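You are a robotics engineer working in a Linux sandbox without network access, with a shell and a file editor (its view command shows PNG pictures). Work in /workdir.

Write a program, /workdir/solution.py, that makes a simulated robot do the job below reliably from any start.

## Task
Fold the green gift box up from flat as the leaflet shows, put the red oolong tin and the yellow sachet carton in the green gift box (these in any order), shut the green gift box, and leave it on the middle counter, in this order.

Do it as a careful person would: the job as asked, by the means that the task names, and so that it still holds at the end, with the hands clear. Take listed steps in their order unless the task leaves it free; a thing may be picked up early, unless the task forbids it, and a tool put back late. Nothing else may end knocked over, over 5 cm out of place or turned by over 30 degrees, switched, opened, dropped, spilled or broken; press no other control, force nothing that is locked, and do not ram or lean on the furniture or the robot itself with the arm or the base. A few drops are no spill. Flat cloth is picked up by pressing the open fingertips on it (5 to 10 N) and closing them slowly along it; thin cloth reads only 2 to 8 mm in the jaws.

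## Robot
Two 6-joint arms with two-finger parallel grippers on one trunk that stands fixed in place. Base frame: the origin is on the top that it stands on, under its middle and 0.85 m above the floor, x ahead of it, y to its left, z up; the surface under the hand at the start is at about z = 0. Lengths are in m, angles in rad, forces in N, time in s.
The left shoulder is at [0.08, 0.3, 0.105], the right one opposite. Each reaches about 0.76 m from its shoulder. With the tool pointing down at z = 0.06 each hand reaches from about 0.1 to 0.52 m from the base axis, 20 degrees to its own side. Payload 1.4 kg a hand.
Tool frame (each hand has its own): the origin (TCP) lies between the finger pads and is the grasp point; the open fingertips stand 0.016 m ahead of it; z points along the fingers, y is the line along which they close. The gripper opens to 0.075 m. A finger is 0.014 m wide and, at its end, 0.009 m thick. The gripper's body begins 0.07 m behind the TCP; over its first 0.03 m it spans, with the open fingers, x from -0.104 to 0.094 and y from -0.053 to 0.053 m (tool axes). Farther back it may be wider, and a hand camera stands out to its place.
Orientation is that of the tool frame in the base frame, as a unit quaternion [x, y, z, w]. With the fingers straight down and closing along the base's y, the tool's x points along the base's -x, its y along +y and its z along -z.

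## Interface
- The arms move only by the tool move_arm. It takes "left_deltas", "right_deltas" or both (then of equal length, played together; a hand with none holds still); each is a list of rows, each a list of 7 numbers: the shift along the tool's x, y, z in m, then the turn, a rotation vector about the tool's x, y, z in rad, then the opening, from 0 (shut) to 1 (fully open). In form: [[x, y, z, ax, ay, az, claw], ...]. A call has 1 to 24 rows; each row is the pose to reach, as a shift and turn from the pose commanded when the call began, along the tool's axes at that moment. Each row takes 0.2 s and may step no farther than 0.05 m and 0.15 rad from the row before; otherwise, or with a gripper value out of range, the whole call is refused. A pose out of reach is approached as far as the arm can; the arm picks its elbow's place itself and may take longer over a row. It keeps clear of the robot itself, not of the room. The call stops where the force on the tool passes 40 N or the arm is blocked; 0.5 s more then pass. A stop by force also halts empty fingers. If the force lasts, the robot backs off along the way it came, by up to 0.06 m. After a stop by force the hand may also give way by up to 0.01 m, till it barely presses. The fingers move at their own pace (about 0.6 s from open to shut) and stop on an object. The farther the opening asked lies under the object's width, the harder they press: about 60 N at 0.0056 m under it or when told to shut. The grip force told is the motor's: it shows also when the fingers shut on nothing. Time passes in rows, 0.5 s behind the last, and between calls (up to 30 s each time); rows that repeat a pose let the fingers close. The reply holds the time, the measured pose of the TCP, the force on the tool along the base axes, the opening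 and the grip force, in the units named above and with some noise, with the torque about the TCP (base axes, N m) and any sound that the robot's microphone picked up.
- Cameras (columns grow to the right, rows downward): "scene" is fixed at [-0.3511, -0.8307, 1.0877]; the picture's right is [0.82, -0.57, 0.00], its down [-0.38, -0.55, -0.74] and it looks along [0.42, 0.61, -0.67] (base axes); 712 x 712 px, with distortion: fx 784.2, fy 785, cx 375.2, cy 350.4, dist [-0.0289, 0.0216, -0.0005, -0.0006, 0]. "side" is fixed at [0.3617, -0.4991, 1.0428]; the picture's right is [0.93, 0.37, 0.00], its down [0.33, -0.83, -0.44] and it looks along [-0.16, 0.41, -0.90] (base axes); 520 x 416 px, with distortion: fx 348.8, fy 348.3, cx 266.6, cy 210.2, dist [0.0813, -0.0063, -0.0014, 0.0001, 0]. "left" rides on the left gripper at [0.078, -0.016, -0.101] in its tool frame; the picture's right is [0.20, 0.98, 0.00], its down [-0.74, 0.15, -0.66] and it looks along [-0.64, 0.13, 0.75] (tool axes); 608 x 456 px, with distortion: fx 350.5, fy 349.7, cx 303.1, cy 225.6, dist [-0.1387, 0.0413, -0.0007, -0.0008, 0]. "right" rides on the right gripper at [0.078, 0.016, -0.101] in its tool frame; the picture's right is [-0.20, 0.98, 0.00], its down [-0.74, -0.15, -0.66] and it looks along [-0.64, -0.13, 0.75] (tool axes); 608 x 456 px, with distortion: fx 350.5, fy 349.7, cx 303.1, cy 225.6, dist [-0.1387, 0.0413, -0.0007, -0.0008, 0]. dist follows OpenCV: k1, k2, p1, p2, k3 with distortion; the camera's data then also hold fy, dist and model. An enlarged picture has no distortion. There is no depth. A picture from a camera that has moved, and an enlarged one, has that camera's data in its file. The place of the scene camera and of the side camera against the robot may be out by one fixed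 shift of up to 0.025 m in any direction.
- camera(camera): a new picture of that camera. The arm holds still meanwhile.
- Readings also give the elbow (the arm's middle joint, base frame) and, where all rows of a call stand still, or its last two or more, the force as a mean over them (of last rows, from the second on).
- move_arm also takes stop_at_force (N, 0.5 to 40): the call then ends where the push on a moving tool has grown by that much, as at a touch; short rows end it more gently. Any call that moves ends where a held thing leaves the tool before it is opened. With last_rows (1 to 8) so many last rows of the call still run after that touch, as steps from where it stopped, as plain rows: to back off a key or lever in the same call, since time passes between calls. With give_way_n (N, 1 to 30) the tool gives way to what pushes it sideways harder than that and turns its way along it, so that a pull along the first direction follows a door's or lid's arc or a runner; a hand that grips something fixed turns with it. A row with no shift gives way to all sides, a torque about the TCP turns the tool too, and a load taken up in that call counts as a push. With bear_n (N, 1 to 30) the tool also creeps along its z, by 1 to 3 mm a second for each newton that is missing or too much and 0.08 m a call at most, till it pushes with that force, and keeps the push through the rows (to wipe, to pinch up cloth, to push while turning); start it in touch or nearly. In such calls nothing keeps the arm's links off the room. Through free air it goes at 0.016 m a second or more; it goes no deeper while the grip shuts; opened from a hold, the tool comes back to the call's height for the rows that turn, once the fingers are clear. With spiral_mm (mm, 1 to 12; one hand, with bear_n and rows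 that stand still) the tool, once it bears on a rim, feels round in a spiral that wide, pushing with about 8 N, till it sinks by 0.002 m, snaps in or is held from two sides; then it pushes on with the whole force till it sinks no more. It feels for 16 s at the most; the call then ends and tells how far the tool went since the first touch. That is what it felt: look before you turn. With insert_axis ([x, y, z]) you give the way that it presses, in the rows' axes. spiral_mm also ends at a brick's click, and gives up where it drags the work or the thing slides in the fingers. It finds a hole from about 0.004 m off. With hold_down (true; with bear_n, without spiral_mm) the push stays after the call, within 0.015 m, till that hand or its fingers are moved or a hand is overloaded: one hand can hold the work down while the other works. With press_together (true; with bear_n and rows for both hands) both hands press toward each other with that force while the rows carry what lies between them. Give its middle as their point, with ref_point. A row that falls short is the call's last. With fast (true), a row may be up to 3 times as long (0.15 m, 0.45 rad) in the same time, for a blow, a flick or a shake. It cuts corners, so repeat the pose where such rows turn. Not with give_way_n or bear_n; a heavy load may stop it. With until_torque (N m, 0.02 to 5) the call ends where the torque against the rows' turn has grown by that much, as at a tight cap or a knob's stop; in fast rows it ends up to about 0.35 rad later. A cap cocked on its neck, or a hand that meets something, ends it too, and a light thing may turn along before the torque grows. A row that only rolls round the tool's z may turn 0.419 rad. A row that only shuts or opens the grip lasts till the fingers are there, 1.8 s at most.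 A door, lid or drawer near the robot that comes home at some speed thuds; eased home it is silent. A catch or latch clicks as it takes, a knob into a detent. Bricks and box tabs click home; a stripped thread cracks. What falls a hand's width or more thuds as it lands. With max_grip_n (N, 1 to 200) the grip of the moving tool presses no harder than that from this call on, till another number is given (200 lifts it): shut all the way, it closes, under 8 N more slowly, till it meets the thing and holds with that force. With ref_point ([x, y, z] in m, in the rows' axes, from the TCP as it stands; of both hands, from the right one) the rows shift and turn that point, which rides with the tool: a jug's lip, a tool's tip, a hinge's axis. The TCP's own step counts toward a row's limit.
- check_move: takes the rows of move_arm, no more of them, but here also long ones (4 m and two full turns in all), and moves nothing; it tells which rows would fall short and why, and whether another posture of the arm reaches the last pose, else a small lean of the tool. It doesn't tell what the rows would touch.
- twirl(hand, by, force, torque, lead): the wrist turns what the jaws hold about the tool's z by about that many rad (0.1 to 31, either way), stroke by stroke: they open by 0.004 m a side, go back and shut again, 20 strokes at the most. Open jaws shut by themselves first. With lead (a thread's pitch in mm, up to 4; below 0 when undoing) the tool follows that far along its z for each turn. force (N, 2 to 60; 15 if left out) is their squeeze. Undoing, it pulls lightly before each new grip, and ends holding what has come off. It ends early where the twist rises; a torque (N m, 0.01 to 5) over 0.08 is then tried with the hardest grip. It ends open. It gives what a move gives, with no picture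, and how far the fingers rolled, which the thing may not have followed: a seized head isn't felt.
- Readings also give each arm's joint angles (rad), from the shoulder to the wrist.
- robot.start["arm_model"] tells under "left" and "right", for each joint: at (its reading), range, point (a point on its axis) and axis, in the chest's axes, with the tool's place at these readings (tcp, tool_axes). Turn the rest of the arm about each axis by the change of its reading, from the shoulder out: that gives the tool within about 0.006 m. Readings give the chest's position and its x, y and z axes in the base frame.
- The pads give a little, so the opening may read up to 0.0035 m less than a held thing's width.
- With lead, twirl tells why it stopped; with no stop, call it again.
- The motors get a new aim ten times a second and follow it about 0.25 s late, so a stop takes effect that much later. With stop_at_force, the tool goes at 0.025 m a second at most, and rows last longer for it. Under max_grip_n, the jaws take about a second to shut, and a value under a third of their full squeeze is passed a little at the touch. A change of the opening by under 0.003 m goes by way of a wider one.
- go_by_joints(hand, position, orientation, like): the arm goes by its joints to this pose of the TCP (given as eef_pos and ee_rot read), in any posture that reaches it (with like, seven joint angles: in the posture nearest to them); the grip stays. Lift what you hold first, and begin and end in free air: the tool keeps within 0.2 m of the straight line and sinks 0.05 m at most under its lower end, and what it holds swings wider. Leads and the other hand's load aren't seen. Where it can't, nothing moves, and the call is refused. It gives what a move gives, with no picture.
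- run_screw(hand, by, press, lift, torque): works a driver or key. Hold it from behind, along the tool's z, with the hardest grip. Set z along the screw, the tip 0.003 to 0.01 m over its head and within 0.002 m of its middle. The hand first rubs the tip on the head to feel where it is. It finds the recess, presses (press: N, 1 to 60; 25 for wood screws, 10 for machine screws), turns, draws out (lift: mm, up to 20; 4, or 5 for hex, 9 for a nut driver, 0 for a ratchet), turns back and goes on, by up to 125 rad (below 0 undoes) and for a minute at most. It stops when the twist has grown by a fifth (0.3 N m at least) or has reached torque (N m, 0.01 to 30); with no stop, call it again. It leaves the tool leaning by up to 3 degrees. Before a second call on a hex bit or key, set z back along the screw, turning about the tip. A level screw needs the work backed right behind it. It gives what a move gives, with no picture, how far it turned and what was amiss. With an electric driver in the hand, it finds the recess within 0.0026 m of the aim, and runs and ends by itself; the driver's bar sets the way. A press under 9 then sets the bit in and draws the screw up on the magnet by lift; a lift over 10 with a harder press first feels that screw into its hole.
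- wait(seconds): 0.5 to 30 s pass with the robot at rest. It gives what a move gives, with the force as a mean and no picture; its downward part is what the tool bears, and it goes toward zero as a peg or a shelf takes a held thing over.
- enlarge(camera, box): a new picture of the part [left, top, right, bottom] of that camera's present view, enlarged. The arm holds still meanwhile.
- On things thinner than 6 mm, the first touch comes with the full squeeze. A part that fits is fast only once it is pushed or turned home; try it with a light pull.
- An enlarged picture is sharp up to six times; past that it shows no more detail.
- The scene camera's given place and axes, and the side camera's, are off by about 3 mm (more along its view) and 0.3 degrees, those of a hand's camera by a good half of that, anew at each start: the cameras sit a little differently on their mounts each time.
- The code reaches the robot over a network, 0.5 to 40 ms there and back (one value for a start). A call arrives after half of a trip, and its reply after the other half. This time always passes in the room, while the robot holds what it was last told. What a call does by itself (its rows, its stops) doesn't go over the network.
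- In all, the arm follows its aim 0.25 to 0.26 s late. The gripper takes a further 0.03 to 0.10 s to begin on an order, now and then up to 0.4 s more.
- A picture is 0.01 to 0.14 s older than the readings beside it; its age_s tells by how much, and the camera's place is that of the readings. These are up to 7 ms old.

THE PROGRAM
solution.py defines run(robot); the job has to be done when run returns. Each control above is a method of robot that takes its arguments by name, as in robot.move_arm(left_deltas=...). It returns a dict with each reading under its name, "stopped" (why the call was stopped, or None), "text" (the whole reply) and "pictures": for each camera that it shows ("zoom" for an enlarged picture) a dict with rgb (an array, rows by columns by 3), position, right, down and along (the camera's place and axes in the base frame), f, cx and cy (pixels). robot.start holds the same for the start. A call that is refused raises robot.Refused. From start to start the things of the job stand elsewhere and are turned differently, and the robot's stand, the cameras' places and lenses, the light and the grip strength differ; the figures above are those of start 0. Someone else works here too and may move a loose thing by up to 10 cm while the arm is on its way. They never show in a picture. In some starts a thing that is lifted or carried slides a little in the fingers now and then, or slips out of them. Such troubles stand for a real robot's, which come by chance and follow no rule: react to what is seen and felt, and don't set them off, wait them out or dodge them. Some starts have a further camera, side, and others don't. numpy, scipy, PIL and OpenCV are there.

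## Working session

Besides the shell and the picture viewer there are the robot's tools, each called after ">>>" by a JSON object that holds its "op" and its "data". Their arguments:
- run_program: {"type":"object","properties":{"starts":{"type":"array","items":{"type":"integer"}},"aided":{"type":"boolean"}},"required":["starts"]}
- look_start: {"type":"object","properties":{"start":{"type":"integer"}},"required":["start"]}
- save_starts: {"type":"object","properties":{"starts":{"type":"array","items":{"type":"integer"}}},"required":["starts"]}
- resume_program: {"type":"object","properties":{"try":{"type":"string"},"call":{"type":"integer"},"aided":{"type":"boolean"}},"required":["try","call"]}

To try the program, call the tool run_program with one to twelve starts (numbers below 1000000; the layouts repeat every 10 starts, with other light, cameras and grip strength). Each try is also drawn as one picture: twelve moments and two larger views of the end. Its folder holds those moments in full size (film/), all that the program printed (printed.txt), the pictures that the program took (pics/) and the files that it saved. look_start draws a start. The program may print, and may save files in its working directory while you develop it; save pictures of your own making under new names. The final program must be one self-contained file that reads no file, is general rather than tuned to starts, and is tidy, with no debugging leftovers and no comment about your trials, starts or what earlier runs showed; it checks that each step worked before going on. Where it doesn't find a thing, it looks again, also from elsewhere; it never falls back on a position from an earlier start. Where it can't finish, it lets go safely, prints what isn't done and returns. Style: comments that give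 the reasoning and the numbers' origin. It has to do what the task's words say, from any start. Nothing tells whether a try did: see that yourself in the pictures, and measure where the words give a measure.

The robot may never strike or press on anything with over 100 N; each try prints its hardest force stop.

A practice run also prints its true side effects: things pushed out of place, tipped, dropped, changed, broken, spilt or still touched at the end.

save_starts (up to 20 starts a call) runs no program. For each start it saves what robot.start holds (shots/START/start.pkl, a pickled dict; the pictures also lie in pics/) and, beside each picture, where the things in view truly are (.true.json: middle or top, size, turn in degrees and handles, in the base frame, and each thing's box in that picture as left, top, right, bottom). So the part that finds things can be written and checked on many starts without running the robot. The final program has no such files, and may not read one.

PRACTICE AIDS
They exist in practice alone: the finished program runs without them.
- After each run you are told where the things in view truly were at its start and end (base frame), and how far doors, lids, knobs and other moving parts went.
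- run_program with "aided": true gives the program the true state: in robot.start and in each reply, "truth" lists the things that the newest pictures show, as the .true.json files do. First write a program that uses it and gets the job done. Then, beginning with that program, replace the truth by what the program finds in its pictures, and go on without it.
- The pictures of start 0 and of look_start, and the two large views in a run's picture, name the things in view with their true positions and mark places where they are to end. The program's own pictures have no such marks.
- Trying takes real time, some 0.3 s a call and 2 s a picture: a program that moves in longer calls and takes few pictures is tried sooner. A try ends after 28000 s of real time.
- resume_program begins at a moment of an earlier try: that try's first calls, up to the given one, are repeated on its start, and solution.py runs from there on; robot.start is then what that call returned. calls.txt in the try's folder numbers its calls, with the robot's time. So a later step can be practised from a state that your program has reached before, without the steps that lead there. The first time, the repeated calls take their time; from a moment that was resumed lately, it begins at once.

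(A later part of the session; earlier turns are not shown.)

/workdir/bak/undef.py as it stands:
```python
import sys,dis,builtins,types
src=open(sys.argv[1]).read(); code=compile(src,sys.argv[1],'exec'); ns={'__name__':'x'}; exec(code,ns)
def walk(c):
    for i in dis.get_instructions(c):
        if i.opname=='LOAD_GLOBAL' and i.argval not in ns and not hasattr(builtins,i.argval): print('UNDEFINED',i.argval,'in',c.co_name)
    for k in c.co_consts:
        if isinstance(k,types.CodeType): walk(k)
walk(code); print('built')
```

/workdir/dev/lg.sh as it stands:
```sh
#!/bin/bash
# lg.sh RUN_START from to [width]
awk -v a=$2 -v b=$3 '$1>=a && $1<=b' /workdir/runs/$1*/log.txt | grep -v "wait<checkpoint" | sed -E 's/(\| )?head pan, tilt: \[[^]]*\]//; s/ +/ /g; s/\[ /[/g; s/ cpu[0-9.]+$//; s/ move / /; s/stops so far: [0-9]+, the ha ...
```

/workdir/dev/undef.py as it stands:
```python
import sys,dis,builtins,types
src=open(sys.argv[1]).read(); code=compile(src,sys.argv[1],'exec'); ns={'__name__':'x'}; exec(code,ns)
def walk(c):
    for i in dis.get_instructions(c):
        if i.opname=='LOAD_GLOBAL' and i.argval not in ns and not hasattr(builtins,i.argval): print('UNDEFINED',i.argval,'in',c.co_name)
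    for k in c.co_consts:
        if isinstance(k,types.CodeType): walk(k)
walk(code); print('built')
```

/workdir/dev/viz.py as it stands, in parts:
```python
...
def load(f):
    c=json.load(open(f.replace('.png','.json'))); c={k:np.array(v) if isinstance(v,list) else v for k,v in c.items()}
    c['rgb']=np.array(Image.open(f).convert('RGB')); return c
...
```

```bash
cd /workdir; dev/lg.sh 089_start138 440 515 300 | sed -E 's/feL 89 beL 89//' | cut -c1-230; dev/lg.sh 089_start138 196 216 200 | grep -E "U\[|\{|====="
```

```text
 440 843.4 ====== roll_side -1 cpu 101
 441 847.6 travel<approach<roll_side r16 F[3 -1 1] w43.8 g0 {oR49}
 443 847.6 U[scri] fit 0.91 box [236.7 38.8 0.2] err [3.7 2.8 -0.8] TILT2 F 86 B 84 tuck 42  oL 90 tL 83 iL 96 feR 84 beR 85 oR 48 tR 32(21!) iR -8(1!)
 444 848.7 approach<roll_side r1 F[-2 -2 -3] w43.8 g0 
 445 854.2 roll_side r22 F[0 4 3] w40.0 g2 {box234,38,1^1 feR90 beR90 oR90 tR90 iR19}
 446 856.3 withdraw<release<roll_side l8 F[-1 -2 -3] w28.4 g0 {iR15}
 447 861.8 travel<park<roll_side l22 F[-4 -1 -2] w28.4 g0 
 448 863.5 roll_side r6 F[0 -3 1] w31.6 g1 {box235,50,1 tR93 iR45}
 449 864.9 roll_side r4 F[0 -5 0] w27.9 g0 {box234,44,1 iR64}
 450 866.8 roll_side r7 F[-2 5 3] w8.5 g39 {box238,49,1^2 tR70 iR110}
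 451 867.9 roll_side r3 F[-2 1 19] w8.5 g39 
 452 870.4 roll_side r7 F[0 0 10] w9.1 g28 {box235,38,1 F85 tR76 iR104}
 453 871.7 roll_side r4 F[1 0 -3] w23.6 g0 
 454 873.4 roll_side r6 F[0 0 -3] w55.6 g0 
 455 875.6 face<inspect<roll_side r7 F[1 -1 -3] w55.6 g0 
 457 875.6 U[scri] fit 0.79 box [238. 37.5 1. ] err [3. 0.5 -0. ] F 85 B 86 tuck 42  oL 90 tL 83 iL 96 feR 84(89) beR 85(89) oR 91 tR 83(77) iR 96(102)
 458 879.6 face<inspect<roll_side r13 F[0 3 3] w55.6 g0 
 460 879.6 U[scriri] fit 0.86 box [238. 38.3 1. ] err [3. 1.3 -0. ] F 84 B 85 tuck 41  oL 92 tL 83 iL 96 feR 84(89) beR 85(89) oR 91 tR 91(77!) iR 97(102)
 461 882.9 face<inspect<roll_side r6 F[2 2 2] w55.6 g0 
 463 882.9 U[scririri] fit 0.80 box [238.7 39. 1.1] err [3.7 2. 0.1] F 84 B 86 tuck 41  oL 91 tL 83 iL 96 feR 84(89) beR 85(89) oR 90 tR 91(77!) iR 97(102)
 464 884.7 ====== seat_tab -1 cpu 106
 465 888.0 travel<approach<press_wall<seat_tab r11 F[1 -1 2] w0.1 g43 
 467 888.0 U[scri] fit 0.86 box [238.3 39.5 1. ] err [3.3 2.5 0. ] F 85 B 85 tuck 40  oL 92 tL 83 iL 96 feR 89 beR 89 oR 90 tR 83(77) iR 96(102)
 468 889.3 approach<press_wall<seat_tab r1 F[3 2 3] w0.1 g43 
 469 893.0 press_wall<seat_tab r16 F[0 -2 0] w0.1 g44 heard: click {box253,-17,-22^69 tR92 iR87}
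 470 895.4 withdraw<release<seat_tab r9 F[2 -1 -4] w0.1 g43 
 472 895.4 U[scri] fit 0.14 box [260.1 0.7 -16.4] err [7.1 17.7 5.6] TILT69 F 85 B 85 tuck 40  oL 90 tL 83 iL 96 feR 89 beR 89 oR 90 tR 83(92!) iR 96(87!)
 473 895.4 U[scri] fit 0.18 box [280.2 -22.6 -22.5] err [27.2 -5.6 -0.5] TILT69 F 85 B 85 tuck 40  oL 90 tL 83 iL 96 feR 89 beR 89 oR 90 tR 83(92!) iR 96(87!)
 474 899.0 ====== pack carton cpu 110
 475 903.2 travel<park<pack r15 F[-6 0 -3] w0.1 g43 {box300,-74,-66^74}
 476 903.2 U[sc] fit 0.14 box [325.2 -62.2 -41.2] err [25.2 11.8 24.8] TILT74 F 85 B 85 tuck 40  oL 90 tL 83 iL 96 feR 89 beR 89 oR 90 tR 83(92!) iR 96(87!)
 477 903.2 U[sc] fit 0.21 box [303.1 -140.3 9.9] err [3.1 -66.3 75.9] TILT74 F 85 B 85 tuck 40  oL 90 tL 83 iL 96 feR 89 beR 89 oR 90 tR 83(92!) iR 96(87!)
 478 903.2 ITEM carton sc (array([260.4, -399.5, 8.5]), 178) ('true', array([262., -403., 9.]), 179.0, 0)
 479 906.7 travel<pick<pack r5 F[4 -1 1] w74.6 g0 
 481 906.7 ITEM carton risc (array([261.6, -399.7, 8.5]), 178) ('true', array([262., -403., 9.]), 179.0, 0)
 482 908.5 pick<pack r4 F[0 -1 2] w74.6 g0 
 483 910.5 pick<pack r5 F[0 -2 3] w74.6 g0 
 484 913.0 pick<pack r10 F[0 0 1] w53.4 g16 
 485 914.5 pick<pack r5 F[1 1 -4] w53.4 g16 
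 486 920.3 travel<approach<pack r23 F[4 2 2] w53.4 g17 {box284,-73,-83^68}
 488 920.3 U[scri] fit 0.32 box [289.2 -158.9 12.6] err [5.2 -85.9 95.6] TILT68 F 85 B 85 tuck 40  oL 90 tL 83 iL 96 feR 89 beR 89 oR 90 tR 83(92!) iR 96(87!)
 489 920.3 U[scri] fit 0.37 box [289.8 -157.4 12.8] err [5.8 -85.4 95.8] TILT67 F 85 B 85 tuck 40  oL 90 tL 83 iL 96 feR 89 beR 89 oR 90 tR 83(92!) iR 96(87!)
 489 920.3 TROUBLE the box is not as it was pack:2048>approach:1419
 490 924.9 wait wait<let_go<recover<recover 
 491 925.6 let_go<recover<recover l1 F[0 -1 -2] w28.4 g0 
 492 927.5 withdraw<let_go<recover<recover l7 F[-4 -1 -3] w53.0 g0 
 493 933.4 travel<put_down<let_go<recover<recover r23 F[1 1 2] w53.4 g17 {box232,-64,-84^84}
 494 935.4 put_down<let_go<recover<recover r7 F[0 0 2] w53.4 g16 
 495 936.9 unhand<put_down<let_go<recover<recover r5 F[2 -2 0] w61.7 g0 
 496 938.6 put_down<let_go<recover<recover r5 F[0 0 -3] w72.4 g0 
 498 938.6 ITEM carton risc (array([259.1, -398.9, 8.5]), 0) ('true', array([260., -402., 9.]), 1.0, 0)
 499 940.1 let_go<recover<recover r1 F[-2 0 -2] w72.4 g0 
 500 942.1 withdraw<let_go<recover<recover r7 F[2 1 -2] w72.4 g0 
 501 943.0 travel<park<let_go<recover<recover l2 F[5 2 1] w53.0 g0 
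 502 944.2 travel<park<let_go<recover<recover r3 F[-4 0 -3] w72.4 g0 
 503 948.5 face<recover<recover l15 F[-2 5 -3] w53.0 g0 
 504 951.6 face<recover<recover r12 F[2 1 2] w72.4 g0 
 507 951.6 U[scleri] fit 0.14 box [290.5 -155.1 12.6] err [58.5 -91.1 96.6] TILT84 F 85 B 85 tuck 40  oL 90 tL 83 iL 96 feR 89 beR 89 oR 90 tR 83(92!) iR 96(87!)
 508 951.6 U[scleri] fit 0.22 box [213.1 -127.3 5.2] err [-18.9 -63.3 89.2] TILT84 F 85 B 85 tuck 40  oL 89 tL 83 iL 96 feR 89 beR 89 oR 90 tR 83(92!) iR 96(87!)
 509 961.3 travel<park<recover<recover l20 F[1 -1 2] w53.0 g0 
 510 964.5 travel<park<recover<recover r13 F[-6 1 -2] w72.4 g0 
 511 965.6 ====== pack carton cpu 124
 512 965.6 U[sc] fit 0.32 box [209. -126.7 6.3] err [-23. -62.7 90.3] TILT84 F 85 B 85 tuck 40  wL 77(1!) oL 90 tL 83 iL 96 feR 89 beR 89 oR 90 tR 83(92!) iR 96(87!)
 513 965.6 U[sc] fit 0.23 box [209. -126.7 5.9] err [-23. -62.7 89.9] TILT84 F 85 B 85 tuck 40  oL 90 tL 83 iL 96 feR 89 beR 89 oR 90 tR 83(92!) iR 96(87!)
 514 975.0 face<count_in<pack r24 F[1 1 15] w75.2 g0 {box231,-52,-84^70}
 196 391.2 ====== break_top 1 cpu 52
 201 402.6 U[scri] fit 0.93 box [216.7 62.8 14.1] err [2.7 0.8 0.1] F 76 B 89 tuck 49 beL -13 beR -13
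 213 424.4 U[scleri] fit 0.92 box [216.6 62.6 14.2] err [2.6 0.6 0.2] F 76 B 89 tuck 50 beL -14 beR -14
 216 434.9 ====== break_top 1 cpu 58
```

```bash
cd /workdir; dev/lg.sh 089_start134 36 178 200 | grep -E "U\[|\{|=====|LEAF|feel|lift_edge<lift_tuck l" | cut -c1-150
```

```text
 39 91.8 U[sc] fit 0.70 box [98.5 104.1 -1.7] err [-9.5 -3.9 0.3]
 40 91.8 LEAFLET (400, np.float64(-98.0), np.float64(324.0)) [(360.5, 93.0)]
 41 96.5 ====== set_aside carton cpu 19
 60 122.3 ====== lift_tuck cpu 23
 61 127.7 travel<holder<lift_edge<lift_tuck l20 F[-5 3 12] w0.0 g40 
 65 135.9 U[scri] fit 0.70 box [98.8 105.1 -1.6] err [-9.2 -2.9 0.4]
 67 139.7 feel<pin<holder<lift_edge<lift_tuck r7 F[0 -1 2] w0.0 g34 
 69 141.9 travel<approach<lift_edge<lift_tuck l2 F[-4 -4 22] w0.0 g40 
 71 141.9 U[scle] fit 0.72 box [99.2 105.7 -1.6] err [-8.8 -2.3 0.4]
 72 143.4 approach<lift_edge<lift_tuck l1 F[-10 2 12] w0.0 g40 
 73 145.6 feel<lift_edge<lift_tuck l8 F[-8 -2 29] w0.0 g40 
 74 148.5 lift_edge<lift_tuck l12 F[1 0 0] w0.0 g40 
 75 149.5 lift_edge<lift_tuck l2 F[-2 1 -2] w0.0 g40 
 76 152.3 lift_edge<lift_tuck l11 F[6 -4 0] w0.0 g40 
 78 159.2 lift_edge<lift_tuck l14 F[0 0 -3] w0.0 g40 
 81 161.5 U[scle] fit 0.87 box [98.8 105. -1.6] err [-9.2 -3. 0.4]
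 82 163.1 ====== lift_tuck cpu 28
 83 165.8 travel<approach<lift_edge<lift_tuck l7 F[-4 2 7] w0.0 g40 
 85 165.8 U[scle] fit 0.84 box [98.9 104.9 -1.6] err [-9.1 -3.1 0.4]
 86 167.2 approach<lift_edge<lift_tuck l1 F[-7 2 8] w0.0 g40 
 87 169.4 feel<lift_edge<lift_tuck l8 F[-5 -3 20] w0.0 g40 
 88 172.0 lift_edge<lift_tuck l10 F[5 -4 0] w0.0 g40 
 89 172.9 lift_edge<lift_tuck l2 F[-2 3 -2] w0.0 g40 
 90 175.8 lift_edge<lift_tuck l11 F[0 1 -3] w0.0 g40 
 92 182.7 lift_edge<lift_tuck l14 F[1 1 -3] w0.0 g40 
 95 184.9 U[scle] fit 0.87 box [98.6 105. -1.6] err [-9.4 -3. 0.4]
 96 186.6 ====== lift_tuck cpu 30
 97 189.6 travel<approach<lift_edge<lift_tuck l8 F[-7 4 6] w0.0 g41 
 99 189.6 U[scle] fit 0.86 box [98.7 104.9 -1.6] err [-9.3 -3.1 0.4]
 100 190.9 approach<lift_edge<lift_tuck l1 F[1 -3 8] w0.0 g40 
 101 193.1 feel<lift_edge<lift_tuck l8 F[-5 -3 19] w0.0 g40 
 102 195.5 lift_edge<lift_tuck l9 F[2 0 1] w0.0 g40 
 103 196.4 lift_edge<lift_tuck l2 F[-2 2 -2] w0.0 g41 
 104 199.2 lift_edge<lift_tuck l11 F[-1 2 -2] w0.0 g40 
 106 206.2 lift_edge<lift_tuck l14 F[1 -2 -3] w0.0 g40 
 109 208.5 U[scle] fit 0.87 box [98.6 105.1 -1.7] err [-9.4 -2.9 0.3]
 110 210.2 ====== lift_tuck cpu 32
 111 213.2 travel<approach<lift_edge<lift_tuck l9 F[-8 3 6] w0.0 g40 
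 113 213.2 U[scle] fit 0.85 box [98.6 105. -1.6] err [-9.4 -3. 0.4]
 114 214.4 approach<lift_edge<lift_tuck l1 F[-4 0 4] w0.0 g40 
 115 216.6 feel<lift_edge<lift_tuck l8 F[-5 -2 19] w0.0 g40 
 116 219.0 lift_edge<lift_tuck l9 F[4 -2 0] w0.0 g40 
 117 220.0 lift_edge<lift_tuck l2 F[-1 0 -2] w0.0 g40 
 118 222.7 lift_edge<lift_tuck l11 F[0 0 -2] w0.0 g40 
 120 229.7 lift_edge<lift_tuck l14 F[0 1 -3] w0.0 g40 
 123 232.4 U[scle] fit 0.87 box [98.5 105. -1.7] err [-9.5 -3. 0.3]
 124 234.1 ====== lift_tuck cpu 35
 125 236.7 travel<approach<lift_edge<lift_tuck l7 F[-6 4 3] w0.0 g40 
 127 236.7 U[scle] fit 0.86 box [98.4 104.7 -1.7] err [-9.6 -3.3 0.3]
 128 237.9 approach<lift_edge<lift_tuck l1 F[0 -2 6] w0.0 g40 
 129 240.1 feel<lift_edge<lift_tuck l8 F[-4 -3 17] w0.0 g40 
 130 242.4 lift_edge<lift_tuck l9 F[-3 4 0] w0.0 g40 
 131 243.4 lift_edge<lift_tuck l2 F[0 1 -2] w0.0 g40 
 132 246.1 lift_edge<lift_tuck l11 F[4 -2 -1] w0.0 g40 
 134 253.1 lift_edge<lift_tuck l14 F[1 0 -3] w0.0 g40 
 137 255.5 U[scle] fit 0.87 box [98.4 105. -1.7] err [-9.6 -3. 0.3]
 138 257.2 ====== lift_tuck cpu 37
 139 260.0 travel<approach<lift_edge<lift_tuck l8 F[-7 4 1] w0.0 g40 
 141 260.0 U[scle] fit 0.86 box [98.2 104.4 -1.7] err [-9.8 -3.6 0.3]
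 142 261.2 approach<lift_edge<lift_tuck l1 F[-6 3 1] w0.0 g40 
 143 263.4 feel<lift_edge<lift_tuck l8 F[-3 -1 16] w0.0 g40 
 144 265.8 lift_edge<lift_tuck l9 F[2 0 2] w0.0 g40 
 145 266.8 lift_edge<lift_tuck l2 F[0 2 -3] w0.0 g40 
 146 269.6 lift_edge<lift_tuck l11 F[1 0 -2] w0.0 g40 
 148 276.5 lift_edge<lift_tuck l14 F[1 -1 -3] w0.0 g40 
 151 278.7 U[scle] fit 0.86 box [98.2 104.5 -1.7] err [-9.8 -3.5 0.3]
 152 280.4 ====== lift_tuck cpu 39
 153 283.1 travel<approach<lift_edge<lift_tuck l8 F[-4 5 0] w0.0 g40 
 155 283.1 U[scle] fit 0.85 box [98. 104.2 -1.7] err [-10. -3.8 0.3]
 156 284.4 approach<lift_edge<lift_tuck l1 F[-1 1 2] w0.0 g40 
 157 286.6 feel<lift_edge<lift_tuck l8 F[0 -3 10] w0.0 g40 
 158 288.6 lift_edge<lift_tuck l7 F[8 -2 2] w0.0 g40 
 159 289.5 lift_edge<lift_tuck l2 F[3 1 -2] w0.0 g40 {tuck3}
 160 292.4 lift_edge<lift_tuck l11 F[12 -3 2] w0.0 g40 {tuck45}
 162 299.3 lift_edge<lift_tuck l14 F[2 -1 -2] w0.0 g41 {tuck22}
 165 302.1 U[scle] fit 0.87 box [98. 104.4 -1.6] err [-9. -3.6 0.4] tuck 25(22)
 166 303.7 ====== lift_tuck cpu 42
 167 305.9 travel<approach<lift_edge<lift_tuck l8 F[-5 4 -1] w0.0 g40 
 169 305.9 U[scle] fit 0.87 box [98. 104.3 -1.6] err [-9. -3.7 0.4] tuck 25
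 170 307.3 approach<lift_edge<lift_tuck l1 F[-4 2 0] w0.0 g40 
 171 311.1 lift_edge<lift_tuck l16 F[5 -1 -1] w0.0 g40 
 172 312.1 lift_edge<lift_tuck l2 F[6 -2 -2] w0.0 g40 {tuck28}
 173 314.9 lift_edge<lift_tuck l11 F[8 -3 1] w0.0 g40 {tuck87}
 175 321.4 lift_edge<lift_tuck l12 F[2 0 -3] w0.0 g40 {tuck48}
 177 321.4 U[scle] fit 0.88 box [97.9 104. -1.6] err [-9.1 -4. 0.4] tuck 50
 178 323.2 ====== raise_lid cpu 43
```

```bash
cd /workdir; cat > dev/moved.py <<'P'
import sys,glob,pickle,numpy as np
for d in sorted(sum([glob.glob('/workdir/runs/%s*'%a) for a in sys.argv[1:]],[])):
    fs=sorted(glob.glob(d+'/ck_*.pkl')+glob.glob(d+'/lk_*_rate.pkl')+glob.glob(d+'/lk_*_flet.pkl'),key=lambda f:int(f.split('k_')[-1].split('_')[0].split('.')[0]))
    last={}; out=[]
    for f in fs:
        try: c=pickle.load(open(f,'rb'))
        except Exception as e: continue
        for k,t in c['truth'].items():
            if k.startswith('green gift box') or 'centre' not in t: continue
            p=np.r_[np.array(t['centre'][:2])*1e3,t.get('yaw',0)]
            if k in last and np.hypot(*(p-last[k])[:2])>6 and not (('tin' in k or 'carton' in k) and (abs(p[1])>385 or t['centre'][2]>.0105)): out.append('%s@%d %s->%s'%(k.split()[-1],c['n'],last[k].round().astype(int).tolist(),p.round().astype(int).tolist()))
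            if k not in last or np.hypot(*(p-last[k])[:2])>6: last[k]=p
    print(d.split('/')[-1],*out)
P
ls runs | grep -E "^08[3-9]" | cut -c1-3 | uniq -c; python3 dev/moved.py 084 085 086 087 089
```

```text
      2 083
      4 084
     10 085
     10 086
     10 087
     10 089
084_start0 tissue@70 [117, -522, 0]->[66, -570, 0] tissue@139 [66, -570, 0]->[117, -522, 0] tissue@535 [117, -522, 0]->[102, -608, 0] tissue@564 [102, -608, 0]->[117, -522, 0]
084_start1
084_start3
084_start9 tissue@574 [66, -670, 0]->[117, -622, 0]
085_start100 tissue@56 [117, -522, 0]->[66, -570, 0]
085_start101
085_start102
085_start103
085_start104
085_start105
085_start106 tissue@4 [117, -522, 0]->[-16, -496, 0] tissue@20 [-16, -496, 0]->[117, -522, 0] tissue@56 [117, -522, 0]->[104, -604, 0] tissue@532 [104, -604, 0]->[117, -522, 0]
085_start107 tissue@4 [117, -522, 0]->[-16, -496, 0] tissue@18 [-16, -496, 0]->[117, -522, 0] tissue@66 [117, -522, 0]->[104, -604, 0]
085_start108 leaflet@35 [451, 119, -91]->[425, 101, -82] leaflet@67 [425, 101, -82]->[407, -74, -76] leaflet@92 [407, -74, -76]->[419, -162, -80] leaflet@136 [419, -162, -80]->[433, -158, -83] leaflet@211 [433, -158, -83]->[447, -149, -87] leaflet@239 [447, -149, -87]->[407, 137, -104] leaflet@312 [407, 137, -104]->[428, 120, -97]
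085_start109
086_start110 tissue@527 [117, -522, 0]->[102, -608, 0]
086_start111
086_start112
086_start113
086_start114
086_start115
086_start116 tissue@4 [117, -522, 0]->[-16, -496, 0] tissue@20 [-16, -496, 0]->[117, -522, 0] tissue@59 [117, -522, 0]->[104, -604, 0] tissue@537 [104, -604, 0]->[39, -563, 0] tissue@565 [39, -563, 0]->[117, -522, 0]
086_start117 tissue@4 [117, -522, 0]->[-16, -496, 0] tissue@25 [-16, -496, 0]->[117, -522, 0] tissue@65 [117, -522, 0]->[66, -570, 0] tissue@579 [66, -570, 0]->[102, -608, 0]
086_start118 leaflet@36 [451, 119, -91]->[427, 99, -82] carton@63 [242, -176, 88]->[283, -302, 39] leaflet@98 [427, 99, -82]->[429, 92, -82]
086_start119
087_start120 tissue@57 [117, -522, 0]->[66, -570, 0] tissue@489 [66, -570, 0]->[102, -608, 0]
087_start121 tissue@513 [66, -670, 0]->[117, -622, 0]
087_start122
087_start123
087_start124
087_start125 carton@60 [250, -222, -67]->[311, -267, -71]
087_start126 tissue@4 [117, -522, 0]->[-16, -496, 0] tissue@19 [-16, -496, 0]->[117, -522, 0] tissue@54 [117, -522, 0]->[104, -604, 0] tissue@136 [104, -604, 0]->[117, -522, 0] tissue@583 [117, -522, 0]->[102, -608, 0] tissue@610 [102, -608, 0]->[117, -522, 0]
087_start127 tissue@18 [-16, -496, 0]->[117, -522, 0] tissue@56 [117, -522, 0]->[66, -570, 0] tissue@503 [66, -570, 0]->[-16, -496, 0]
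087_start128 leaflet@34 [451, 119, -91]->[423, 100, -81] carton@58 [242, -176, 88]->[279, -83, 86] leaflet@91 [423, 100, -81]->[422, -62, -81] leaflet@115 [422, -62, -81]->[434, -66, -85] leaflet@174 [434, -66, -85]->[439, -42, -88] leaflet@360 [439, -42, -88]->[442, -12, -91] tissue@546 [67, -572, 0]->[54, -654, 0] leaflet@605 [442, -12, -91]->[434, 31, -92]
087_start129 tissue@528 [66, -670, 0]->[117, -622, 0]
089_start130 tissue@52 [117, -522, 0]->[66, -570, 0] tissue@456 [66, -570, 0]->[102, -608, 0] tissue@478 [102, -608, 0]->[117, -522, 0]
089_start131 tissue@444 [-16, -596, 0]->[66, -670, 0]
089_start132
089_start133
089_start134 leaflet@40 [502, 128, -90]->[457, 93, -77] leaflet@82 [457, 93, -77]->[481, 70, -83] leaflet@152 [481, 70, -83]->[489, 71, -86]
089_start135
089_start136 tissue@4 [117, -522, 0]->[-16, -496, 0] tissue@24 [-16, -496, 0]->[117, -522, 0] tissue@58 [117, -522, 0]->[104, -604, 0] tissue@470 [104, -604, 0]->[117, -522, 0]
089_start137 tissue@4 [117, -522, 0]->[-16, -496, 0] tissue@18 [-16, -496, 0]->[117, -522, 0]
089_start138 leaflet@33 [451, 119, -91]->[443, 111, -87]
089_start139
```

```bash
cd /workdir; ls; wc -l src/*; cat dev/mk.sh
```

```text
__pycache__
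bak
dev
pics
runs
shots
solution.py
src
start0
   297 src/a_geometry.py
   139 src/b_arm.py
   484 src/c_vision.py
   346 src/d_motion.py
   276 src/e_bench.py
   730 src/f_job.py
  2272 total
#!/bin/bash
# mk.sh [dev|final]  -> solution.py
cd /workdir; mkdir -p bak/src; cp src/*.py bak/src/
python3 - "$@" <<'P'
import glob,sys
s='\n\n'.join(open(f).read().rstrip()+'\n' for f in sorted(glob.glob('src/*.py')))
if sys.argv[1:2]!=['final']:
    s+='\n\n'+open('dev/wrap.py').read()+'\n'+'\n'.join(sys.argv[2:])+'\n'
open('solution.py','w').write(s)
P
python3 dev/undef.py solution.py
```

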